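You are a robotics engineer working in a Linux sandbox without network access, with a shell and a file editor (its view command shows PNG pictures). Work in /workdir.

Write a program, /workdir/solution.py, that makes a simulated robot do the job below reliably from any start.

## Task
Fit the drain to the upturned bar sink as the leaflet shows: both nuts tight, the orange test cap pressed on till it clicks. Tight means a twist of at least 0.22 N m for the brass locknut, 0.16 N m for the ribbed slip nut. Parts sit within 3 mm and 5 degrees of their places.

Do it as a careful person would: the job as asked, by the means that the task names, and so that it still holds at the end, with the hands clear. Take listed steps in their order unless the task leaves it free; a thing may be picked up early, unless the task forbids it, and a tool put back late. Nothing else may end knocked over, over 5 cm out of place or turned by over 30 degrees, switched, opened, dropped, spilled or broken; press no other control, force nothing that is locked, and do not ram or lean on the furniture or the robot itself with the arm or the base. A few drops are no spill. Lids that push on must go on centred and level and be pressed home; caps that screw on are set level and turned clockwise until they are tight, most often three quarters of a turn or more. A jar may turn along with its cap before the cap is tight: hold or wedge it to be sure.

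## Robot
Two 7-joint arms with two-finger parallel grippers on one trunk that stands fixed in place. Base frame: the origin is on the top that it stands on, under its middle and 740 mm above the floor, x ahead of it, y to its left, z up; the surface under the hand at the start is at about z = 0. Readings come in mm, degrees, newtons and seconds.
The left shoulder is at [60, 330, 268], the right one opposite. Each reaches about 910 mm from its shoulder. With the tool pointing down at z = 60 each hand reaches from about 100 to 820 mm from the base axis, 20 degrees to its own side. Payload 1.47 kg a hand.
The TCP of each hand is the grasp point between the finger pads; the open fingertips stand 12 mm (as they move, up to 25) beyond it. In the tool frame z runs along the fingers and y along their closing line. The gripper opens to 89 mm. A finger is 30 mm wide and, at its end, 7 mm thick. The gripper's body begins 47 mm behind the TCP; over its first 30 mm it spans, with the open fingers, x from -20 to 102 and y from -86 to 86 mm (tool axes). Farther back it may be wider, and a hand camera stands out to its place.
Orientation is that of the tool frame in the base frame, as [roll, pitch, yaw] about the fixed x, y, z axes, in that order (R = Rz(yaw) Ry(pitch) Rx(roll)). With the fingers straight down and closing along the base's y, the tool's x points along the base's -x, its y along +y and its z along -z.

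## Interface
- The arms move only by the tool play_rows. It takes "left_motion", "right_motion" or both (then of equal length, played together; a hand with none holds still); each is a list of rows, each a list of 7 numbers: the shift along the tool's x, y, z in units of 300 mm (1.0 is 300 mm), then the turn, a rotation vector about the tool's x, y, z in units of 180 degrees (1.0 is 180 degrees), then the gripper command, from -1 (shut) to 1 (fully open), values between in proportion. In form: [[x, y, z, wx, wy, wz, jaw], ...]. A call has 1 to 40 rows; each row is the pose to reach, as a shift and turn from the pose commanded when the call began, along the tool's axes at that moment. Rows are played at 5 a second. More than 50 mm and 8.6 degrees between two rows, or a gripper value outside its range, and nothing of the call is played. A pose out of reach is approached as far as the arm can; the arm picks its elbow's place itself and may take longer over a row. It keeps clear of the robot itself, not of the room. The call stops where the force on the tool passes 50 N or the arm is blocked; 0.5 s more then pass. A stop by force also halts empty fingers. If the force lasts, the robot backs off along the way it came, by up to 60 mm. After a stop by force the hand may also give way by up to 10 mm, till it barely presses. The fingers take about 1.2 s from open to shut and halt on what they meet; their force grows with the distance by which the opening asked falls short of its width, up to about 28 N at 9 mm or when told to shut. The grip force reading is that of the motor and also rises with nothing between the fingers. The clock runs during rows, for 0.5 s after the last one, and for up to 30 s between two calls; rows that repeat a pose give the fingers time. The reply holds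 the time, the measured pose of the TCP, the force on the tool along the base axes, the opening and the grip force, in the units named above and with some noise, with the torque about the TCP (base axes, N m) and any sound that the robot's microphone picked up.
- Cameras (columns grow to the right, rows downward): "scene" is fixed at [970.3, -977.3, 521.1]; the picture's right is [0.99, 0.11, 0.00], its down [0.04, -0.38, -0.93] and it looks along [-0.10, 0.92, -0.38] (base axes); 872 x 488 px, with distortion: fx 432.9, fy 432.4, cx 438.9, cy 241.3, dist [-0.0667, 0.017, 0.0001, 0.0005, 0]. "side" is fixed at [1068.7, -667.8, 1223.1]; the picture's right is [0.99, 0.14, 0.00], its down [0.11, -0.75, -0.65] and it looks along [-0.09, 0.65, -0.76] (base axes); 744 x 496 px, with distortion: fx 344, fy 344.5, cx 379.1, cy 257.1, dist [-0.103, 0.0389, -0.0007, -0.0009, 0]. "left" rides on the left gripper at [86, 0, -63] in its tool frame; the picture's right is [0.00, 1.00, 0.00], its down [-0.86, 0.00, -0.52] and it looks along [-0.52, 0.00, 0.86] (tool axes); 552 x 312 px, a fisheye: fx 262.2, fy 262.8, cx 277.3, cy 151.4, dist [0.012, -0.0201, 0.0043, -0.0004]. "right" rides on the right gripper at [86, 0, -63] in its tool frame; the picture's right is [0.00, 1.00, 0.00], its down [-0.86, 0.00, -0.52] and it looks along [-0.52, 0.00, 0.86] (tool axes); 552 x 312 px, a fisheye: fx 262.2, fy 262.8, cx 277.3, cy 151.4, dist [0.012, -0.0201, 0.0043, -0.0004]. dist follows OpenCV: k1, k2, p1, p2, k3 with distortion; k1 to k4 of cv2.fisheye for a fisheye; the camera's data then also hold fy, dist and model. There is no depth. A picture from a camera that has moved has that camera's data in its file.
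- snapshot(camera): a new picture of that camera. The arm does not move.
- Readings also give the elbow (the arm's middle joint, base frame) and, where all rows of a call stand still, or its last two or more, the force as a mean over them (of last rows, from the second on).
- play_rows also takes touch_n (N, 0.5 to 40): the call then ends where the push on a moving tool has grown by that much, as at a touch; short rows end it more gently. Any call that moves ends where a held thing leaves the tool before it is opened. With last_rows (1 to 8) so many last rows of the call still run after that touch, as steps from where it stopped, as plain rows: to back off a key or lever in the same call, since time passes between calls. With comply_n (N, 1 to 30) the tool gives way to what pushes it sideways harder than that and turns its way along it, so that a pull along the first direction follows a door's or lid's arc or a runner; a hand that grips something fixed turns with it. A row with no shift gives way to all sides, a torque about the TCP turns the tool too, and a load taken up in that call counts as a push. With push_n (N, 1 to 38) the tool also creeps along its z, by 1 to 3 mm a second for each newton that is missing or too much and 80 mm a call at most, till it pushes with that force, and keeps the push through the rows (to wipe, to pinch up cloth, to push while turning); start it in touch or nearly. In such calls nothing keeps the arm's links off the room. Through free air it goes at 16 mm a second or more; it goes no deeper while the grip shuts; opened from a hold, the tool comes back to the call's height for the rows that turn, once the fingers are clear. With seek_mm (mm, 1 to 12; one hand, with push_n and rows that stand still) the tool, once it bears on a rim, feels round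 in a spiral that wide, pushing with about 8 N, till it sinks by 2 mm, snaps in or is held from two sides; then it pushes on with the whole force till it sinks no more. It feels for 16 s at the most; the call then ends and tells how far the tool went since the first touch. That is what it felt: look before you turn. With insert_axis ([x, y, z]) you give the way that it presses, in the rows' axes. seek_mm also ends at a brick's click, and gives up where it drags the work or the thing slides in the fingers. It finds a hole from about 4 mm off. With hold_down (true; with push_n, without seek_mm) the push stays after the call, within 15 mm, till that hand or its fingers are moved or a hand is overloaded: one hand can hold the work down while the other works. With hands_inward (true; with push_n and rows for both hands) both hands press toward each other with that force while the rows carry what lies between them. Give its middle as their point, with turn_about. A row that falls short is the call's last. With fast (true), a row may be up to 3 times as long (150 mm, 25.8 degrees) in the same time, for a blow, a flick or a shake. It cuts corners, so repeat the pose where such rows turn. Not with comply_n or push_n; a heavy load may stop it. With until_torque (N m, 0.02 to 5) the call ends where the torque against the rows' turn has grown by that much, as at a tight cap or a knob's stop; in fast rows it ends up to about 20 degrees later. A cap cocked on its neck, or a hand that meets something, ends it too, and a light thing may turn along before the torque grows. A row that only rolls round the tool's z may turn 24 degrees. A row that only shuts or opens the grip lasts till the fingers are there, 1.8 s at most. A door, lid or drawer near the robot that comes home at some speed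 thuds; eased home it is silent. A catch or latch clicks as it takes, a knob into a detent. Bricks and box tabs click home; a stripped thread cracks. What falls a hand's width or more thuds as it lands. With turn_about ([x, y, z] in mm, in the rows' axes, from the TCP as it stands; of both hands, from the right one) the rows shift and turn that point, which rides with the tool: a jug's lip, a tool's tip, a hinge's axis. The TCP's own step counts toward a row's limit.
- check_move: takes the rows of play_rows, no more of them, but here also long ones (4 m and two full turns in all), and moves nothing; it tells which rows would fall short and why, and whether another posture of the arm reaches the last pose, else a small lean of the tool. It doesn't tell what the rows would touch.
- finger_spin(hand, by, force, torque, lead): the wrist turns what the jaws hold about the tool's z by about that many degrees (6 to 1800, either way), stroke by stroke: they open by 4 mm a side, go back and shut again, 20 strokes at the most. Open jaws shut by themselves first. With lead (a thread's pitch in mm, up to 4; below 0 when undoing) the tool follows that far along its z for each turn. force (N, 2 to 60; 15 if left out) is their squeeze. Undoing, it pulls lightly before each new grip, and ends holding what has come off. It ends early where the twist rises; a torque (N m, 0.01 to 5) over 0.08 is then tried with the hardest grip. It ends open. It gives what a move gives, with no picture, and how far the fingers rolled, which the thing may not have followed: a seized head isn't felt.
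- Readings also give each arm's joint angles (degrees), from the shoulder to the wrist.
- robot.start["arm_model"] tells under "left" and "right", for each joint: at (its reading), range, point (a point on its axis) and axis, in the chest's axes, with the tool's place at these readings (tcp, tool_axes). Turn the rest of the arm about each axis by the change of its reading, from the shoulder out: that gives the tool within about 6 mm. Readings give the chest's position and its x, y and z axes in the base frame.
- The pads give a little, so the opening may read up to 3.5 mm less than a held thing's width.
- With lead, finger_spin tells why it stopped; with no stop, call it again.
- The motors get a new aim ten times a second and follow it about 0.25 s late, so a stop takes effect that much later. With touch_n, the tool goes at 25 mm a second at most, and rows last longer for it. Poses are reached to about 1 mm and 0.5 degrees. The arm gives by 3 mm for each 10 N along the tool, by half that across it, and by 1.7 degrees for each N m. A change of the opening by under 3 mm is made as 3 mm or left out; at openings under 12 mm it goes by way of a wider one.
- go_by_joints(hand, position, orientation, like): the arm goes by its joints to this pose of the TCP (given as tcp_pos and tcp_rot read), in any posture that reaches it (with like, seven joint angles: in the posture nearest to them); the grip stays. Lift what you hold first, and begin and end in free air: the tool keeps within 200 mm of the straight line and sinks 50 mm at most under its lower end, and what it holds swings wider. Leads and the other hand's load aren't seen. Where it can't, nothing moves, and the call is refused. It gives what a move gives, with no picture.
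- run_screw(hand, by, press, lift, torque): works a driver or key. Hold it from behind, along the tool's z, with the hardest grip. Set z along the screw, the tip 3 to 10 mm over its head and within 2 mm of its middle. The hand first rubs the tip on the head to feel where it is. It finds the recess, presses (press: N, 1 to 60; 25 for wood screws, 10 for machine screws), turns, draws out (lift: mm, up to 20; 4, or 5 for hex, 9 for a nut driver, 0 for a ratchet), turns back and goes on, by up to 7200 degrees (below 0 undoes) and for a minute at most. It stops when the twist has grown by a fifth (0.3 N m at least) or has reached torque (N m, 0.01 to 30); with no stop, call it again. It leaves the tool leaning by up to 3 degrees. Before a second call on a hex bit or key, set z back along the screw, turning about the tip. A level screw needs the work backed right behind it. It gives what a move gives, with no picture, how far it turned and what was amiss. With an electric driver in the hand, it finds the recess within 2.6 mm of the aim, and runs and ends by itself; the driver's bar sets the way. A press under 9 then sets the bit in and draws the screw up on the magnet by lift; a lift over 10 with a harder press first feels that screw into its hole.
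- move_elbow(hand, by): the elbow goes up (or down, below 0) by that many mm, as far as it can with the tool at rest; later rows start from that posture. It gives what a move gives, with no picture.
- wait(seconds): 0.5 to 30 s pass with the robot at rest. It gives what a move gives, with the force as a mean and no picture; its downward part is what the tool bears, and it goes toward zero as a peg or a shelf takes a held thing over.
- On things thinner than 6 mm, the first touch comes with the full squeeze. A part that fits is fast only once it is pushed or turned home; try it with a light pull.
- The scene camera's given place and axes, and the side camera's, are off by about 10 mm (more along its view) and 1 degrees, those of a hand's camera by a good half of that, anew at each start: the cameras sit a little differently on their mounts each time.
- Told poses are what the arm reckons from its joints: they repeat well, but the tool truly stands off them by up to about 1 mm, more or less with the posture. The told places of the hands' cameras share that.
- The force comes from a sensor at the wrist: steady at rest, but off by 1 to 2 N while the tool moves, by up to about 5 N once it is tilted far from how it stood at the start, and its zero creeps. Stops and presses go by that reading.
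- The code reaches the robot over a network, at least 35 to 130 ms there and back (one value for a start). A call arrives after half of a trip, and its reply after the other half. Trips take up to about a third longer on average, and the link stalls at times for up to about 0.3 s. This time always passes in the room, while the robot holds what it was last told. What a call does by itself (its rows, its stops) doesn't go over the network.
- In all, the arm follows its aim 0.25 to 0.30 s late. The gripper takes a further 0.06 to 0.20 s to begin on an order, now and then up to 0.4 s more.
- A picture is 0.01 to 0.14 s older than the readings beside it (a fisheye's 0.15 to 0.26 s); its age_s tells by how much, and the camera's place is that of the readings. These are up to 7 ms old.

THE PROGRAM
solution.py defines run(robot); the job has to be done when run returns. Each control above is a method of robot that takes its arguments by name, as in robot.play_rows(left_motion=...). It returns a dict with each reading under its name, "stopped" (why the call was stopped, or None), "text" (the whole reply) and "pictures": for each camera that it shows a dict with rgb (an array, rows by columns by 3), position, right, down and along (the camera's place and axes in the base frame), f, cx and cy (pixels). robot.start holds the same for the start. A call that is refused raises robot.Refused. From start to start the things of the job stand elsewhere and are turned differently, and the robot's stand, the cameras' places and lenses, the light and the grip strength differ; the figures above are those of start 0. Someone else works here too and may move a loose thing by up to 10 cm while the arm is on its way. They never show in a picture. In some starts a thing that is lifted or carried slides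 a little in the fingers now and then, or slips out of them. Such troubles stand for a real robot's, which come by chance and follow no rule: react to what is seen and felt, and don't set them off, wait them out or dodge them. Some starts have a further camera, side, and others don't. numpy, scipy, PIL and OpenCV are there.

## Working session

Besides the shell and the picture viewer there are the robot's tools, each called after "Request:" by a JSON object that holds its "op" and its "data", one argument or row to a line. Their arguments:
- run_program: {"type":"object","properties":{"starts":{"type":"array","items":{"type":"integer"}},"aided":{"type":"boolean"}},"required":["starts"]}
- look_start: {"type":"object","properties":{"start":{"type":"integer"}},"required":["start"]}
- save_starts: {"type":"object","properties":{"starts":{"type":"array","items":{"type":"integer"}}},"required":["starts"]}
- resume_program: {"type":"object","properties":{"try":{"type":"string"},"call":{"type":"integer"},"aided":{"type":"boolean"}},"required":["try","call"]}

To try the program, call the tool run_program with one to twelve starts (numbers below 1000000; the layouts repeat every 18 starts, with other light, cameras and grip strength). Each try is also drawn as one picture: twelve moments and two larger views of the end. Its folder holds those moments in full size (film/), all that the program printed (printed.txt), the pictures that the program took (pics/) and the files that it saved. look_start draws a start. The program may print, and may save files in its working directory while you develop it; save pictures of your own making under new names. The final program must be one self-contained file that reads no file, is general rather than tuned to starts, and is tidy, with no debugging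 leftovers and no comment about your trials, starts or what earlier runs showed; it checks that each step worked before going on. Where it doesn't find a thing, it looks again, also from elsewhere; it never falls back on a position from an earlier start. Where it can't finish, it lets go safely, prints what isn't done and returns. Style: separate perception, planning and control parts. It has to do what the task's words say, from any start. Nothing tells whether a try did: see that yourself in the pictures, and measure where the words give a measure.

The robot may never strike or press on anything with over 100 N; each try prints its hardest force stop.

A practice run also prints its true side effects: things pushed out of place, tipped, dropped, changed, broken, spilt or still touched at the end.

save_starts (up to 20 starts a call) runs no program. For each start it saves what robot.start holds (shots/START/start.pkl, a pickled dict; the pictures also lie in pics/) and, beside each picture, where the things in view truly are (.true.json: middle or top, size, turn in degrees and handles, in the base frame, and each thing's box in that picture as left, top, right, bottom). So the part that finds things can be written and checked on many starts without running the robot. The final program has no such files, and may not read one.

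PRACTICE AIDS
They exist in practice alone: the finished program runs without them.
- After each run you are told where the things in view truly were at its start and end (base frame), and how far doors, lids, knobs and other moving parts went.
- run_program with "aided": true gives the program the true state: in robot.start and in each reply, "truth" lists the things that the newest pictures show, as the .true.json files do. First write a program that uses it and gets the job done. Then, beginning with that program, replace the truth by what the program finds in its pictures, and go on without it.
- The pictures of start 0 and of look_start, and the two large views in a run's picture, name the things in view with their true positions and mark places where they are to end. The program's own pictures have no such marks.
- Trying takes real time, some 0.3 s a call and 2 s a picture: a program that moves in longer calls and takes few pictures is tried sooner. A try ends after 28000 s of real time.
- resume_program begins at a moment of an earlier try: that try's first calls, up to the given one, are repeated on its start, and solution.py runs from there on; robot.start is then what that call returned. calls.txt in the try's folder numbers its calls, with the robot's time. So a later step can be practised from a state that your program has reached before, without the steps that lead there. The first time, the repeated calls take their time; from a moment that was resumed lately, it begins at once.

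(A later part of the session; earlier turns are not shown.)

```bash
cd /workdir; cat src/c_view.py src/c_workplace.py src/c_x_find.py
```

```text
class View:
    """A picture from a hand: its fisheye lens, the camera's place, and the fingers and arms that hide things in it."""

    def __init__(self, picture, tool, opening, screens=()):
        self.image = picture["rgb"].astype(np.float32)
        self.focal = vec(picture["f"], picture.get("fy", picture["f"]))
        self.middle = vec(picture["cx"], picture["cy"])
        self.dist = [*picture["dist"][::-1], 1.0]
        axes = np.column_stack([picture["right"], picture["down"], picture["along"]])
        self.told = self.frame = Pose(np.array(picture["position"], float), Rotation.from_matrix(axes).as_matrix())
        self.tool, self.opening, self.screens = tool, opening, list(screens)
        smooth = cv2.GaussianBlur(self.image, (0, 0), 0.6)
        self.slope = [cv2.Scharr(smooth, cv2.CV_32F, *order, scale=1 / 32) for order in ((1, 0), (0, 1))]
        self.light = cv2.GaussianBlur(self.image.mean(axis=2), (0, 0), 3)

    def remount(self, mount):
        """Correct the told place of the camera by a shift and a turn in its own axes."""
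        self.frame = Pose(np.zeros(3)).nudged(mount).carried_by(self.told)
        return self

    def project(self, points):
        local = self.frame.local(points)
        off = np.hypot(local[..., 0], local[..., 1]) + 1e-9
        angle = np.minimum(np.arctan2(off, local[..., 2]), 1.5)
        return local[..., :2] * (angle * np.polyval(self.dist, angle ** 2) / off)[..., None] * self.focal + self.middle

    def ground(self, pixels, height):
        """Where the rays through the pixels meet a level plane; far away for rays that do not."""
        flat = (pixels - self.middle) / self.focal
        angles = np.linspace(0, 1.4, 100)
        angle = np.interp(np.linalg.norm(flat, axis=-1, keepdims=True), angles * np.polyval(self.dist, angles ** 2), angles)
        rays = np.concatenate([unit(flat) * np.sin(angle), np.cos(angle)], axis=-1) @ self.frame.axes.T
        return self.frame.centre + rays * (self.frame.centre[2] - height) / np.maximum(-rays[..., 2:], 0.02)

    def shows(self, points):
        """Whether each point lies in the picture and is not behind a finger or a screen."""
        pixels = self.project(points)
        inside = np.all((pixels > 2) & (pixels < vec(*self.image.shape[1::-1]) - 3), axis=-1)
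        inside &= np.linalg.norm(pixels - self.middle, axis=-1) < self.image.shape[1] * 0.5 - 6
        centres, radii = finger_balls(self.opening)
        centres, rays = self.tool.place(centres) - self.frame.centre, points - self.frame.centre
        lengths = np.linalg.norm(rays, axis=-1, keepdims=True)
        ahead = rays / lengths @ centres.T
        along = np.minimum(ahead, lengths)
        inside &= np.all(np.sum(centres ** 2, axis=1) + along * (along - 2 * ahead) > (radii + 1.0) ** 2, axis=-1)
        for screen in self.screens:
            inside &= ~screen.hides(points, self.frame.centre)
        return inside

    def coarse_pixels(self):
        rows, columns = self.image.shape[:2]
        return np.stack(np.meshgrid(np.arange(1.5, columns, 4), np.arange(1.5, rows, 4)), axis=-1)

    def full_size(self, mask):
        return cv2.resize(mask.astype(np.uint8), self.image.shape[1::-1], interpolation=cv2.INTER_NEAREST) > 0

    @cached_property
    def open_pixels(self):
        """Mask of the pixels that show the room rather than the robot."""
        return self.full_size(ndimage.binary_erosion(self.shows(self.ground(self.coarse_pixels(), 0.0))))

    @cached_property
    def tones(self):
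        """For each pixel, in logarithms: redness, yellowness and brightness."""
        red, green, blue = np.moveaxis(np.log(cv2.GaussianBlur(self.image, (0, 0), 0.5) + 8.0), 2, 0)
        return np.dstack([red - green, green - blue, green])

    def edge_strength(self, pixels, normals):
        """Contrast across the given directions; `pixels` has a row of samples for each direction."""
        across = sum(sample(s, pixels) * normals[:, None, i, None] for i, s in enumerate(self.slope))
        return np.linalg.norm(across, axis=-1)


def sample(image, pixels):
    pixels = np.atleast_2d(pixels).astype(np.float32)
    values = cv2.remap(image, pixels.reshape(len(pixels), -1, 2), None, cv2.INTER_LINEAR, borderMode=cv2.BORDER_REPLICATE)
    return values.reshape(pixels.shape[:-1] + image.shape[2:])


class Outline:
    """The edges of a shape as they should appear in a view."""

    def __init__(self, shape, pose, view, others=()):
        points, tangents, outward = shape.edges(pose.local(view.frame.centre))
        seen = unobstructed(pose.place(points), view, others)
        self.view, self.points = view, points[seen]
        self.pixels = view.project(pose.place(self.points))
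        along = unit(view.project(pose.place(self.points + 0.1 * tangents[seen])) - self.pixels)
        self.normals = np.column_stack([along[:, 1], -along[:, 0]])
        self.outer = np.linalg.norm(outward[seen], axis=1) > 0
        out = view.project(pose.place(self.points + 0.1 * outward[seen])) - self.pixels
        self.normals[np.sum(out * self.normals, axis=1) < 0] *= -1

    def nearest_edges(self, reach):
        """Offset (pixels) along each normal to the best edge within reach, and a weight for it."""
        steps = np.arange(-reach - 0.5, reach + 0.6, 0.5)
        strength = self.view.edge_strength(self.pixels[:, None] + self.normals[:, None] * steps[:, None], self.normals)
        left, middle, right = strength[:, :-2], strength[:, 1:-1], strength[:, 2:]
        peaks = middle * (middle >= left) * (middle > right)
        best = np.argmax(np.sqrt(peaks) * np.exp(-(steps[1:-1] / reach) ** 2), axis=1)
        a, b, c, height = (v[np.arange(len(best)), best] for v in (left, middle, right, peaks))
        offsets = steps[1:-1][best] + 0.25 * np.clip((c - a) / np.maximum(2 * b - a - c, 1e-3), -1, 1)
        return offsets, self.saturate(height[:, None], self.pixels[:, None])[:, 0]

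    def saturate(self, strength, pixels):
        contrast = (strength / (sample(self.view.light, pixels) + 25.0)) ** 2
        return contrast / (contrast + 0.05 ** 2)

    def support(self, shifts):
        """Mean edge evidence (0 to 1) for the outline moved by each shift in the picture."""
        pixels = self.pixels[:, None] + shifts
        return self.saturate(self.view.edge_strength(pixels, self.normals), pixels).mean(axis=0)

    def agreement(self):
        """Share of the outline that lies on edges of the picture."""
        offsets, weights = self.nearest_edges(2.0)
        return float(np.mean(weights * np.exp(-(offsets / 0.9) ** 2)))


def unobstructed(points, view, others):
    seen = view.shows(points)
    for shape, pose in others:
        seen &= ~shape.hides(pose.local(points), pose.local(view.frame.centre))
    return seen


MOUNT_SLACK = vec(5, 5, 5, 0.5, 0.5, 0.5)


def fit(shape, pose, views, slack, others=(), axes=np.eye(3), mount=None, reaches=(4, 3, 2, 1.5, 1.5)):
    """The pose that lays the shape's edges on those of the views.

    `slack` is how far each of the six coordinates may stray (mm, degrees, along `axes`). With `mount`,
    the camera's mount is fitted too, and corrected in place.
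    """
    slack = np.array([*slack, *(() if mount is None else MOUNT_SLACK)], float)
    state = np.array([*np.zeros(6), *(() if mount is None else mount)])

    def misses(values):
        moved = pose.nudged(values, axes)
        for view in views if mount is not None else ():
            view.remount(values[6:])
        return np.concatenate([np.sum((o.view.project(moved.place(o.points)) - o.pixels) * o.normals, axis=1) for o in outlines])

    for reach in reaches:
        outlines = [o for o in (Outline(shape, pose.nudged(state, axes), view, others) for view in views) if len(o.points) > 8]
        if not outlines:
            break
        offsets, weights = (np.concatenate(column) for column in zip(*(o.nearest_edges(reach) for o in outlines)))
        jacobian = np.column_stack([misses(state + 0.05 * step) / 0.05 for step in np.eye(len(state))])
        change = np.zeros(len(state))
        for scale in (reach, reach / 2, reach / 3, reach / 4):
            trust = weights / (1 + ((jacobian @ change - offsets) / scale) ** 2) ** 2
            normal = jacobian.T * trust @ jacobian + np.diag(slack ** -2)
            change = np.linalg.solve(normal, jacobian.T @ (trust * offsets) - state / slack ** 2)
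        state = state + change
        misses(state)
    if mount is not None:
        mount[:] = state[6:]
    return pose.nudged(state, axes)


def slide_onto(shape, pose, view, reach, others=()):
    """The pose, moved level by up to `reach` mm, at which the outline finds most edges."""
    outline = Outline(shape, pose, view, others)
    if len(outline.points) < 12:
        return pose
    step = np.linalg.norm(pose.centre - view.frame.centre) / view.focal[0]
    grid = np.arange(-reach, reach + step, step)
    moves = np.array([(x, y, 0) for x in grid for y in grid if np.hypot(x, y) <= reach])
    support = outline.support(view.project(pose.centre + moves) - view.project(pose.centre))
    return Pose(pose.centre + moves[np.argmax(support)], pose.axes)


def wood_tone(view):
    """The tones of the bench top: the commonest among the yellower pixels before the robot."""
    pixels = view.coarse_pixels()
    ground = view.ground(pixels, 0.0)
    near = (np.linalg.norm(ground - vec(420, 0, 0), axis=-1) < 600) & view.shows(ground)
    tones = sample(view.tones, pixels)[near]
    tone = np.median(tones[tones[:, 1] > np.percentile(tones[:, 1], 65)], axis=0)
    for _ in range(4):
        tone = np.median(tones[np.linalg.norm((tones - tone)[:, :2], axis=1) < 0.1], axis=0)
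    return tone


def ramp(values, zero, one):
    return np.clip((values - zero) / (one - zero), 0.0, 1.0)


def wood_map(view):
    """For each pixel: how much it looks like the bench top (0 to 1), and whether it counts at all."""
    return np.dstack([ramp(view.tones[..., 1] - wood_tone(view)[1], -0.11, 0.0), view.open_pixels]).astype(np.float32)


def search_border(sheet, views, middle, spread, yaws, wooden):
    """The level pose at which the sheet's border parts wood from other things best, and how well (0 to 1)."""
    maps, best = [wood_map(view) for view in views], (-np.inf, middle, 0.0)
    for step, stride in ((20.0, 3), (5.0, 1)):
        grid = best[1] + np.array([(x, y, 0) for x in np.arange(-spread, spread + 1, step) for y in np.arange(-spread, spread + 1, step)])
        pairs = sheet.points[::stride] + vec(-1, 1)[:, None, None] * (0.7 * step + 4) * sheet.outward[::stride]
        best = (-np.inf,)
        for yaw in yaws:
            contrast, count = np.zeros(len(grid)), np.full(len(grid), 0.4 * pairs.shape[1])
            for view, likeness in zip(views, maps):
                values = sample(likeness, view.project(grid[:, None, None] + pairs @ turn(UP, yaw).T))
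                counts = values[..., 1].min(axis=1)
                contrast += np.sum((values[:, 0, :, 0] - values[:, 1, :, 0]) * counts, axis=1)
                count += counts.sum(axis=1)
            scores = (1 if wooden else -1) * contrast / count
            best = max(best, (scores.max(), grid[np.argmax(scores)], yaw), key=lambda found: found[0])
        spread, yaws = 30.0, best[2] + (yaws[1] - yaws[0]) * np.arange(-1, 1.1, 0.25)
    return Pose(best[1], turn(UP, best[2])), best[0]


LEVEL_SLACK = (10, 10, 0.01, 0.01, 0.01, 2)


def find_leaflet(views):
    pose, score = search_border(LEAFLET, views, vec(280, 100, 0), 320, np.arange(-70, 71, 6.0), wooden=False)
    return fit(LEAFLET, pose, views, LEVEL_SLACK), score


def find_bench(views, leaflet):
    """The bench's front left corner; the leaflet stands on it and faces about the same way."""
    middle, yaw = leaflet.place(vec(520, 620, 0)), bearing(leaflet.axes[:, 0])
    pose, score = search_border(BENCH, views, middle, 260, yaw + np.arange(-16, 17, 2.0), wooden=True)
    return fit(BENCH, pose, views, LEVEL_SLACK), score


def find_sink(views, middle):
    pose, score = search_border(SINK_RIM, views, at_height(middle, 0), 260, np.arange(0, 90, 7.5), wooden=False)
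    return fit(SINK_RIM, pose, views, LEVEL_SLACK).raised(SPIGOT_TOP), score


def calibrate(views, sink):
    """The correction of a hand camera's mount, and the sink's place, from views of the bare spigot."""
    alone = [fit(SPIGOT, slide_onto(SPIGOT, sink, view, 22), [view], (5, 5, 3, 0.01, 0.01, 0.01)) for view in views]
    pixels = [view.project(pose.centre) for view, pose in zip(views, alone)]

    def misses(values):
        centre = at_height(values[6:], SPIGOT_TOP)
        seen = [view.remount(values[:6]).project(centre) - pixel for view, pixel in zip(views, pixels)]
        return np.concatenate([*seen, 0.3 * values[:6] / MOUNT_SLACK])

    values = least_squares(misses, np.concatenate([np.zeros(6), sink.centre[:2]]), loss="soft_l1").x
    misses(values)
    mount, sink = values[:6], Pose(at_height(values[6:], SPIGOT_TOP), sink.axes)
    return mount, fit(SPIGOT, sink, views, (5, 5, 0.01, 0.01, 0.01, 0.01), mount=mount)


COLOURS = {
    "black": lambda red, yellow, light: ramp(light, -0.35, -0.75) * ramp(np.maximum(red, yellow), 0.18, 0.06),
    "red": lambda red, yellow, light: ramp(red - yellow, 0.08, 0.22) * ramp(yellow, 0.22, 0.08) * ramp(red, 0.05, 0.15),
    "orange": lambda red, yellow, light: ramp(red, 0.15, 0.28) * ramp(yellow, -0.06, 0.06) * ramp(red - 0.6 * yellow, -0.02, 0.08),
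    "brass": lambda red, yellow, light: ramp(yellow - red, 0.08, 0.2) * ramp(yellow, 0.02, 0.1),
    "white": lambda red, yellow, light: ramp(red + yellow, -0.07, -0.18) * ramp(light, -1.1, -0.6)}


@dataclass
class Sighting:
    pose: Pose
    score: float  # colour contrast plus agreement of the edges, each 0 to 1


def colour_map(view, colour, wood):
    return COLOURS[colour](*np.moveaxis(view.tones - wood, 2, 0)).astype(np.float32)


def local_wood(view, tone, bench_mask):
    """For each pixel, the tones of the bare wood around it."""
    change = view.tones - tone
    weight = bench_mask * np.exp(-np.sum((change / vec(0.12, 0.1, 0.6)) ** 2, axis=2, dtype=np.float32))
    total = cv2.blur(np.dstack([change * weight[..., None], weight]).astype(np.float32), (71, 71))
    return tone + total[..., :3] / (total[..., 3:] + 0.03)


def evidence(shape, pose, view, colours, shifts, others=()):
    """For each shift in the picture: the colour contrast of the shape with its surroundings, and its outline."""
    outline = Outline(shape, pose, view, others)
    surface = pose.place(shape.surface(pose.local(view.frame.centre)))
    seen = unobstructed(surface, view, others)
    if np.sum(seen) < max(6, 0.3 * len(seen)) or np.sum(outline.outer) < 10:
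        return np.zeros(len(shifts)), None
    margin = 1.5 + 1.5 * view.focal[0] / np.linalg.norm(pose.centre - view.frame.centre)
    beyond = (outline.pixels + margin * outline.normals)[outline.outer]
    inside, outside = (sample(colours, pixels[:, None] + shifts).mean(axis=0) for pixels in (view.project(surface[seen]), beyond))
    return inside - outside, outline


def judge(shape, pose, view, colours, others=()):
    contrast, outline = evidence(shape, pose, view, colours, np.zeros((1, 2)), others)
    return Sighting(pose, contrast[0] + outline.agreement() if outline else 0.0)


def best_move(shape, pose, view, colours, moves, others=()):
    """The best of the poses that the moves lead to."""
    shifts = view.project(pose.centre + moves) - view.project(pose.centre)
    contrast, outline = evidence(shape, pose, view, colours, shifts, others)
    scores = contrast + outline.support(shifts) if outline else contrast
    return Sighting(Pose(pose.centre + moves[np.argmax(scores)], pose.axes), scores.max())


def disc(radius, step):
    grid = step * np.arange(-int(radius / step), int(radius / step) + 1)
    return np.array([(x, y, 0) for x in grid for y in grid if np.hypot(x, y) <= radius])


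def resting_axes(part, any_way):
    """Ways in which a part may lie; with `any_way`, also those that only a fall would leave it in."""
    tilts = [(0, 1)] + ([(92, 24)] if part is TAILPIECE else [] if part in RINGS else [(20, 6)])
    if any_way:
        tilts += [(20, 6)] if part in RINGS else [(180, 1)] if part is TAILPIECE else [(180, 1), (90, 12)]
    spins = (0, 15, 30) if part.shape.flats else (0,)
    return [turn(heading(360 * i / count), tilt) @ turn(UP, spin) for tilt, count in tilts for i in range(count) for spin in spins]


def colour_spots(part, view, colours, count):
    """Pixels at the middles of the patches that have the part's colour and about its size."""
    size = part.shape.radius * view.focal[0] / view.frame.centre[2]
    blurred = cv2.GaussianBlur(colours, (0, 0), 0.7 * size)
    rows, columns = np.nonzero((blurred == ndimage.maximum_filter(blurred, int(2 * size) + 1)) & (blurred > 0.04))
    return np.column_stack([columns, rows])[np.argsort(-blurred[rows, columns])[:count]].astype(float)


def sight_at(part, view, colours, pixel, levels, any_way=False):
    """The part's likeliest pose near a pixel, resting on one of the levels."""
    shape, found = part.shape, []
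    for level, axes in itertools.product(levels, resting_axes(part, any_way)):
        centre = view.ground(pixel, level - shape.lowest(Pose(np.zeros(3), axes)))
        step = max(np.linalg.norm(centre - view.frame.centre) / view.focal[0], 1.5)
        found.append(best_move(shape, Pose(centre, axes), view, colours, disc(shape.radius + 4, step)))
    found = sorted(found, key=lambda sighting: -sighting.score)[:4]
    tilt = 2 if part in RINGS and not any_way else 8
    fitted = [fit(shape, s.pose, [view], (6, 6, 3, tilt, tilt, 10), reaches=(3, 2, 2, 1.5)) for s in found]
    return max((judge(shape, pose, view, colours) for pose in fitted), key=lambda sighting: sighting.score)


def sight_loose(part, view, cell, tone, any_way=False):
    """Sightings of a part that lies on the bench, the best first."""
    ground = view.ground(view.coarse_pixels(), 10.0)
    local = cell.bench.local(ground)
    bare = np.all((local[..., :2] < 0) & (local[..., :2] > -vec(BENCH_DEPTH, BENCH_WIDTH)), axis=-1)
    for block in cell.screens():
        bare &= ~block.hides(ground, view.frame.centre)
    bare = view.full_size(bare) & view.open_pixels
    colours = colour_map(view, part.colour, local_wood(view, tone, bare)) * bare
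    levels = ((RAIL_TOP, 4.0) if any_way else (RAIL_TOP,)) if part in RINGS else (4.0,)
    found = [sight_at(part, view, colours, pixel, levels, any_way) for pixel in colour_spots(part, view, colours, 4)]
    return sorted(found, key=lambda sighting: -sighting.score)
```

```bash
cd /workdir; cat src/d_kin.py src/e_plan.py
```

```text
# Capsules round the right arm's links at zero joint angles: link, two ends (from the shoulder), radius.
LINK_CAPSULES = [
    (0, (0, 30, 0), (0, 85, 0), 48), (1, (0, 85, 0), (0, 85, 85), 47), (1, (0, 85, 85), (0, 0, 110), 48),
    (1, (0, 0, 110), (0, 0, 200), 46), (2, (0, 0, 200), (52, 0, 293), 46), (2, (52, 0, 293), (52, -75, 293), 45),
    (3, (52, -75, 293), (-15, -75, 360), 43), (3, (-15, -75, 360), (-25, 0, 385), 43),
    (3, (-25, 0, 385), (-25, 0, 476), 42), (4, (-25, 0, 476), (-25, -55, 570), 41),
    (4, (-25, -55, 570), (-25, -55, 635), 41), (5, (-25, 0, 635), (-101, 0, 635), 41),
    (5, (-101, 0, 635), (-101, 0, 732), 41)]
# Capsules round the hand in the tool frame: body, knuckles, camera, its bracket, the box opposite.
HAND_CAPSULES = [
    ((0, 0, -150), (0, 0, -88), 42), ((0, -68, -62), (0, 68, -62), 19), ((88, -12, -66), (88, 12, -66), 20),
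    ((40, 0, -100), (85, 0, -75), 15), ((-45, 0, -105), (-45, 0, -85), 22)]
# Capsules round the open fingers and what they may hold; these count only on the way through free air.
FINGER_CAPSULES = [((0, -55, -45), (0, -48, 8), 16), ((0, 55, -45), (0, 48, 8), 16), ((0, 0, 10), (0, 0, 30), 32)]
JOINT_MARGIN = 9.0
JOINT_SWEEP = vec(1, 1, 0.8, 0.8, 0.4, 0.4, 0.2)


def balls_along(a, b, radius):
    return np.linspace(a, b, int(np.linalg.norm(np.subtract(b, a)) / (0.7 * radius)) + 2)


class Kinematics:
    """One arm's chain of joints and the spheres that enclose it; postures are rows of seven angles."""

    def __init__(self, start, hand):
        model = start["arm_model"][hand]
        origin, chest = np.array(start["chest position"], float), np.array(start["chest axes"], float).T
        self.points = np.array(model["point"], float) @ chest.T + origin
        self.axes = unit(np.array(model["axis"], float)) @ chest.T
        self.limits = np.array(model["range"], float) + vec(JOINT_MARGIN, -JOINT_MARGIN)
        rot, shift = (a[0] for a in self.frames(-np.array([model["at"]], float)))
        self.points = np.einsum("jab,jb->ja", rot, self.points) + shift
        self.axes = np.einsum("jab,jb->ja", rot, self.axes)
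        self.tcp = rot[6] @ (chest @ model["tcp"] + origin) + shift[6]
        self.tool = Rotation.from_matrix(rot[6] @ chest @ np.array(model["tool_axes"], float).T).as_matrix()
        self.shoulder = self.points[0]
        mirror = vec(1, 1 if hand == "right" else -1, 1)
        self.capsules = [(link, self.shoulder + mirror * a, self.shoulder + mirror * b, r) for link, a, b, r in LINK_CAPSULES]
        self.capsules += [(6, self.tcp + self.tool @ a, self.tcp + self.tool @ b, r) for a, b, r in HAND_CAPSULES + FINGER_CAPSULES]
        balls = [(link, centre, r) for link, a, b, r in self.capsules for centre in balls_along(a, b, r)]
        self.ball_link, self.ball_centre, self.ball_radius = (np.array(column) for column in zip(*balls))
        self.finger_ball_count = sum(len(balls_along(*capsule)) for capsule in FINGER_CAPSULES)
        self.column = Block.capsule(at_height(self.shoulder, 0), self.shoulder, 55)

    def frames(self, postures):
        count = len(postures)
        rot, shift = np.empty((count, 7, 3, 3)), np.empty((count, 7, 3))
        r, s = np.tile(np.eye(3), (count, 1, 1)), np.zeros((count, 3))
        for j in range(7):
            k = np.cross(np.eye(3), self.axes[j])
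            angle = np.radians(postures[:, j])[:, None, None]
            step = np.eye(3) + np.sin(angle) * k + (1 - np.cos(angle)) * (k @ k)
            s = s + np.einsum("nab,nb->na", r, self.points[j] - step @ self.points[j])
            r = r @ step
            rot[:, j], shift[:, j] = r, s
        return rot, shift

    def pose(self, posture):
        rot, shift = self.frames(np.atleast_2d(posture))
        return Pose(rot[0, 6] @ self.tcp + shift[0, 6], rot[0, 6] @ self.tool)

    def step_to(self, postures, tool):
        """One least-motion step of each posture towards a tool pose, and the error (mm) before it."""
        rot, shift = self.frames(postures)
        tcp = rot[:, 6] @ self.tcp + shift[:, 6]
        error = np.hstack([(tool.centre - tcp) / 1000, np.radians(turn_between(rot[:, 6] @ self.tool, tool.axes))])
        axes = np.einsum("njab,jb->nja", rot, self.axes)
        levers = (tcp[:, None] - np.einsum("njab,jb->nja", rot, self.points) - shift) / 1000
        jacobian = np.concatenate([np.cross(axes, levers), axes], axis=2)
        gram = np.swapaxes(jacobian, 1, 2) @ jacobian + 1e-5 * np.eye(6)
        step = np.degrees((jacobian @ np.linalg.solve(gram, error[..., None]))[..., 0])
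        step /= np.maximum(np.abs(step).max(axis=1, keepdims=True) / 25.0, 1.0)
        return postures + step, np.linalg.norm(error * vec(1000, 1000, 1000, 200, 200, 200), axis=1)

    def in_range(self, postures):
        return np.all((postures > self.limits[:, 0]) & (postures < self.limits[:, 1]), axis=-1)

    def may_reach(self, tool):
        return np.linalg.norm(tool.centre - 269 * tool.axis - self.shoulder) < 725

    def postures_for(self, tool):
        """A spread of elbow-up postures that all put the tool at this pose."""
        sign = self.axes[0, 2]
        aim = bearing(tool.centre - 269 * tool.axis - self.shoulder)
        wrist = wrap(sign * (aim - bearing(np.cross(tool.axes[:, 1], -UP))))
        seeds = np.array([(first, lean, wrap(sign * aim - first), 110, 0, 70, wrist)
                          for first in range(-165, 166, 15) for lean in (-45, -15, 15, 45)], float)
        for _ in range(14):
            seeds, error = self.step_to(seeds, tool)
        seeds = wrap(seeds)
        seeds = seeds[(error < 0.5) & self.in_range(seeds) & (seeds[:, 3] > 30) & (np.abs(seeds[:, 4]) < 120)]
        return seeds[np.unique(np.round(seeds[:, :3] / 7), axis=0, return_index=True)[1]]

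    def follow(self, postures, start, end):
        """The postures (steps by starts by joints) that rows between two poses lead through, and which arrive."""
        trail, good = [], np.ones(len(postures), bool)
        for tool in poses_between(start, end, 25, 10):
            for _ in range(3):
                postures, error = self.step_to(postures, tool)
            good &= (error < 1.0) & np.all((postures > self.limits[:, 0] - 4) & (postures < self.limits[:, 1] + 4), axis=1)
            trail.append(postures)
        return np.array(trail), good

    def balls(self, postures):
        rot, shift = self.frames(postures)
        return np.einsum("nsab,sb->nsa", rot[:, self.ball_link], self.ball_centre) + shift[:, self.ball_link]

    def blocks(self, posture, margin=15.0):
        """This arm as obstacles for the other one."""
        rot, shift = (a[0] for a in self.frames(np.array([posture], float)))
        return [self.column] + [Block.capsule(rot[j] @ a + shift[j], rot[j] @ b + shift[j], r + margin)
                                for j, a, b, r in self.capsules]

    def gaps(self, postures, blocks, fingers=True):
        """For each posture, its gap to the arm's own base and to each of the blocks."""
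        used = slice(None if fingers else -self.finger_ball_count)
        balls, radii, links = self.balls(postures)[:, used], self.ball_radius[used], self.ball_link[used]
        low, high = balls.min(axis=0), balls.max(axis=0)
        gaps = np.full((len(postures), len(blocks) + 1), 100.0)
        for i, block in enumerate(blocks):
            extent = np.abs(block.axes) @ block.half + block.radius + 100.0
            close = np.all((block.centre + extent > low) & (block.centre - extent < high), axis=1)
            if close.any():
                gaps[:, i] = (block.distance(balls[:, close]) - radii[close]).min(axis=1)
        far, near = links >= 4, links <= 1
        squares = np.sum(balls ** 2, axis=2)
        own = np.sqrt(squares[:, far, None] + squares[:, None, near] - 2 * balls[:, far] @ np.swapaxes(balls[:, near], 1, 2))
        own = np.minimum((own - radii[near]).min(axis=2), self.column.distance(balls[:, far])) - radii[far] - 10.0
        gaps[:, -1] = own.min(axis=1)
        return np.minimum(gaps, 100.0)

    def can_swing(self, start, postures, blocks):
        """Whether the motor that stands out from the shoulder gets from the start to each posture."""
        swings = np.zeros((71, 7))
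        swings[:, 0] = np.arange(-175, 176, 5)
        balls, radii = self.balls(swings)[:, self.ball_link == 0], self.ball_radius[self.ball_link == 0]
        gaps = np.min([(block.distance(balls) - radii).min(axis=1) for block in blocks], axis=0)
        shut = swings[(gaps < 4) & (np.abs(swings[:, 0] - start[0]) > 8), 0]
        return np.all((shut - start[0]) * (shut - postures[:, :1]) > 0, axis=1)

    def clearance(self, postures, blocks, fingers=True):
        return self.gaps(postures, blocks, fingers).min(axis=1)


def poses_between(start, end, step, degrees):
    """Evenly spaced tool poses after `start` up to `end`, on a straight line."""
    change = np.concatenate([end.centre - start.centre, turn_between(start.axes, end.axes)])
    count = int(max(np.linalg.norm(change[:3]) / step, np.linalg.norm(change[3:]) / degrees)) + 1
    return [start.nudged(change * (i + 1) / count) for i in range(count)]


def joint_line(a, b):
    return a + (b - a) * np.linspace(0, 1, int(np.abs(b - a).max() / 2.5) + 2)[:, None]


def find_route(kin, start, goal, blocks, margin, tries=1500):
    """Postures from start to goal whose joint-space segments keep the margin, or None (RRT-connect)."""
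    ends = np.array([start, goal])
    allowance = np.minimum(kin.clearance(ends, blocks) - 1.0, margin)

    def clear_count(line):
        away = np.abs(line[:, None] - ends).max(axis=2)
        need = np.minimum((allowance + 0.6 * np.maximum(away - 3.0, 0.0)).min(axis=1), margin)
        bad = np.flatnonzero(kin.clearance(line, blocks) < need)
        return bad[0] if len(bad) else len(line)

    def is_clear(a, b):
        line = joint_line(a, b)
        return clear_count(line) == len(line)

    def grow(tree, target):
        nodes = np.array([node for node, _ in tree])
        parent = int(np.argmin(((nodes - target) ** 2) @ vec(4, 4, 2, 2, 0.5, 0.5, 0.1)))
        line = joint_line(nodes[parent], target)
        count = clear_count(line)
        if count < len(line) and count < 4:
            return None
        tree.append((line[-1] if count == len(line) else line[count - 2], parent))
        return count == len(line)

    def trace(tree):
        index, nodes = len(tree) - 1, []
        while index is not None:
            node, index = tree[index]
            nodes.append(node)
        return nodes

    if is_clear(start, goal):
        return [goal]
    random = np.random.default_rng(1)
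    trees = [(start, None)], [(goal, None)]
    for attempt in range(tries):
        first, second = trees[attempt % 2], trees[1 - attempt % 2]
        seed = first[random.integers(len(first))][0] if random.random() < 0.6 else start + (goal - start) * random.random()
        target = np.clip(seed + random.normal(size=7) * vec(30, 18, 35, 20, 20, 20, 20), *kin.limits.T)
        if grow(first, target) is not None and grow(second, first[-1][0]):
            route = trace(trees[0])[::-1] + trace(trees[1])[1:]
            break
    else:
        return None
    for _ in range(120):
        if len(route) < 3:
            break
        i, j = np.sort(random.choice(len(route) - 1, 2, replace=False))
        a, b = (route[k] + (route[k + 1] - route[k]) * random.random() for k in (i, j))
        if is_clear(a, b):
            route = route[:i + 1] + [a, b] + route[j + 1:]
    short, i = [], 0
    while i < len(route) - 1:
        i = next(j for j in range(len(route) - 1, i, -1) if j == i + 1 or is_clear(route[i], route[j]))
        short.append(route[i])
    return short


def evenly_spaced(route, count):
    lengths = np.concatenate([[0], np.cumsum(np.linalg.norm(np.diff(route, axis=0) * JOINT_SWEEP, axis=1) + 1e-6)])
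    return np.column_stack([np.interp(np.linspace(0, lengths[-1], count), lengths, joint) for joint in np.transpose(route)])


def widen(kin, route, blocks, count=33, rounds=120):
    """The route, pushed away from the blocks like an elastic band."""
    route = evenly_spaced(route, count)
    smoothing = np.linalg.inv(np.eye(count - 2) * 5 - 2 * np.eye(count - 2, k=1) - 2 * np.eye(count - 2, k=-1))
    for pace in np.linspace(2.0, 0.2, rounds):
        probes = route[1:-1, None] + np.vstack([np.zeros(7), 0.3 * np.eye(7)])
        gaps = kin.gaps(probes.reshape(-1, 7), blocks).reshape(count - 2, 8, -1)
        urge = np.exp(-np.maximum(gaps[:, :1], 5.0) / 9.0)
        push = np.sum((gaps[:, 1:] - gaps[:, :1]) / 0.3 * urge, axis=2) + 0.02 * np.diff(route, 2, axis=0)
        step = smoothing @ push / JOINT_SWEEP
        route[1:-1] = np.clip(route[1:-1] + pace * step / max(np.abs(step).max(), 0.2), *kin.limits.T)
        route = evenly_spaced(route, count)
    return route


class Setback(Exception):
    """A step did not work out; it may be tried again."""


def leaflet_face(leaflet):
    """Frame at the middle of the leaflet's top edge: y along that edge, z down the slope."""
    down = unit(vec(LEAFLET_FRONT - LEAFLET_BACK, 0, -LEAFLET_HEIGHT))
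    return Pose(vec(LEAFLET_BACK, 0, LEAFLET_HEIGHT), frame_on(down)).carried_by(leaflet)


@dataclass
class Cell:
    """What has been seen of the workplace."""
    bench: Pose = None    # front left corner of the top; x points out at the front
    leaflet: Pose = None  # middle of its footprint; x points the way it faces
    sink: Pose = None     # middle of the spigot's top
    loose: dict = field(default_factory=dict)
    fitted: dict = field(default_factory=dict)
    rail_passed: bool = False

    def stack(self):
        """The spigot and what is on it, as (shape, pose), lowest first."""
        return [(SPIGOT, self.sink)] + [(part.shape, pose) for part, pose in self.fitted.items()]

    def stack_top(self):
        return max(pose.centre[2] + shape.high for shape, pose in self.stack())

    def rail(self, rise=0.0):
        """The rod that stands out from the stud behind the bench; with `rise`, also the air above it."""
        return Block(self.bench.place(vec(-700, -330, 458 + rise / 2)), vec(0, 190, rise / 2), self.bench.axes, 10.0)

    def room_blocks(self):
        blocks = [Block.capsule((-30, 0, 80), (-175, 0, 700), 32)]
        if self.bench is not None:
            stud = Block(self.bench.place(vec(-690, 342, 500)), vec(50, 490, 1000), self.bench.axes)
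            lamp = Block(self.bench.place(vec(-1085, -328, 400)), vec(90, 120, 400), self.bench.axes)
            blocks += [self.rail(300.0 * self.rail_passed), stud, lamp]
        return blocks

    def leaflet_blocks(self):
        if self.leaflet is None:
            return [Block(vec(200, 15, 0), vec(100, 285, LEAFLET_HEIGHT + 5))]
        face, length = leaflet_face(self.leaflet), np.hypot(LEAFLET_FRONT - LEAFLET_BACK, LEAFLET_HEIGHT)
        return [Block(face.place(vec(0, 0, length / 2)), vec(3, LEAFLET_HALF, length / 2), face.axes),
                Block(self.leaflet.place(vec(-35, 0, 50)), vec(60, LEAFLET_HALF, 50), self.leaflet.axes)]

    def bowl(self, margin=0.0):
        half = vec(BOWL_HALF - 20, BOWL_HALF - 20, BOWL_TOP - 20)
        return Block(at_height(self.sink.centre, 0), half, self.sink.axes, 20.0 + margin)

    def screens(self):
        """The big things that hide the bench top."""
        rim = Block(at_height(self.sink.centre, 0), vec(RIM_HALF, RIM_HALF, 10), self.sink.axes)
        return [rim, self.bowl(), *self.leaflet_blocks()]

    def work_blocks(self, but=None):
        """The things on the bench, for the hand to keep off when it works among them."""
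        return [self.bowl()] + [part.shape.bounds(pose) for part, pose in self.loose.items() if part is not but]

    def air_blocks(self):
        """What is kept clear of on the way from one place to another."""
        if self.sink is None:
            return [Block(np.zeros(3), vec(2000, 2000, 150))]
        column = Block.capsule(at_height(self.sink.centre, 0), at_height(self.sink.centre, self.stack_top() - 20), 30)
        return [Block(np.zeros(3), vec(2000, 2000, 45)), self.bowl(15), column] + self.work_blocks()[1:]


def hand_gap(tool, opening, blocks):
    """Smallest gap between the hand, with the fingers this far open, and the blocks."""
    centres, radii = finger_balls(opening)
    for a, b, radius in HAND_CAPSULES:
        balls = balls_along(a, b, radius)
        centres, radii = np.vstack([centres, balls]), np.append(radii, [radius] * len(balls))
    return min((block.distance(tool.place(centres)) - radii).min() for block in blocks)


@dataclass
class Option:
    """One way to do a step: the first pose is reached through free air, the others by straight moves."""
    cost: float
    poses: list


@dataclass
class Plan:
    cost: float
    arm: object
    posture: np.ndarray
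    option: Option


class Planner:
    """Chooses arm, posture and route so that nothing but the fingers comes near anything."""
    SAFE_GAP, GOOD_GAP = 12.0, 40.0

    def __init__(self, cell, arms):
        self.cell, self.arms = cell, arms

    def blocks_for(self, arm, leaflet=True):
        others = [block for other in self.arms if other is not arm for block in other.kin.blocks(other.posture)]
        return self.cell.room_blocks() + others + (self.cell.leaflet_blocks() if leaflet else [])

    def gaps_along(self, arm, postures, poses, blocks):
        """For each posture at the first pose: the arm's least gap on straight moves through the rest."""
        gaps = arm.kin.clearance(postures, blocks, fingers=False)
        for start, end in zip(poses, poses[1:]):
            trail, good = arm.kin.follow(postures, start, end)
            along = arm.kin.clearance(trail.reshape(-1, 7), blocks, fingers=False).reshape(len(trail), -1)
            gaps, postures = np.where(good, np.minimum(gaps, along.min(axis=0)), -100.0), trail[-1]
        return gaps

    def rate(self, arm, option, blocks):
        """The best posture for an option, as a plan, or None."""
        if not all(arm.kin.may_reach(pose) for pose in option.poses):
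            return None
        postures = arm.kin.postures_for(option.poses[0])
        if len(postures):
            postures = postures[(arm.kin.clearance(postures, blocks) > self.SAFE_GAP) & arm.kin.can_swing(arm.posture, postures, blocks)]
        if not len(postures):
            return None
        gaps = self.gaps_along(arm, postures, option.poses, blocks)
        postures, gaps = postures[gaps > self.SAFE_GAP], gaps[gaps > self.SAFE_GAP]
        if not len(postures):
            return None
        ways = np.linspace(arm.posture, postures, 10)[1:-1]
        way_gaps = arm.kin.clearance(ways.reshape(-1, 7), blocks).reshape(len(ways), -1).min(axis=0)
        costs = (option.cost + 0.6 * np.maximum(self.GOOD_GAP - gaps, 0) + np.clip(15 - way_gaps, 0, 30)
                 + 0.1 * np.maximum(50 - postures[:, 3], 0) + 0.03 * np.abs(postures[:, 4])
                 + np.abs(postures - arm.posture) @ vec(0.03, 0.03, 0.02, 0.0, 0.02, 0.0, 0.01))
        return Plan(costs.min(), arm, postures[np.argmin(costs)], option)

    def choose(self, options, arms, leaflet=True):
        """Workable plans, the best first. An arm that is in the way is expected to make room."""
        blocks = self.cell.room_blocks() + (self.cell.leaflet_blocks() if leaflet else [])
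        plans = []
        for option in sorted(options, key=lambda o: o.cost):
            if len(plans) > 2 and option.cost + 3.0 > min(plan.cost for plan in plans):
                break
            for arm in arms:
                bases = [other.kin.column for other in self.arms if other is not arm]
                plans += filter(None, [self.rate(arm, option, blocks + bases)])
        return sorted(plans, key=lambda plan: plan.cost)

    def route(self, arm, posture):
        blocks = self.blocks_for(arm) + self.cell.air_blocks()
        for margin, tries in ((30, 150), (20, 400), (12, 800), (7, 1500)):
            route = find_route(arm.kin, arm.posture, posture, blocks, margin, tries)
            if route:
                return route
        return None
```

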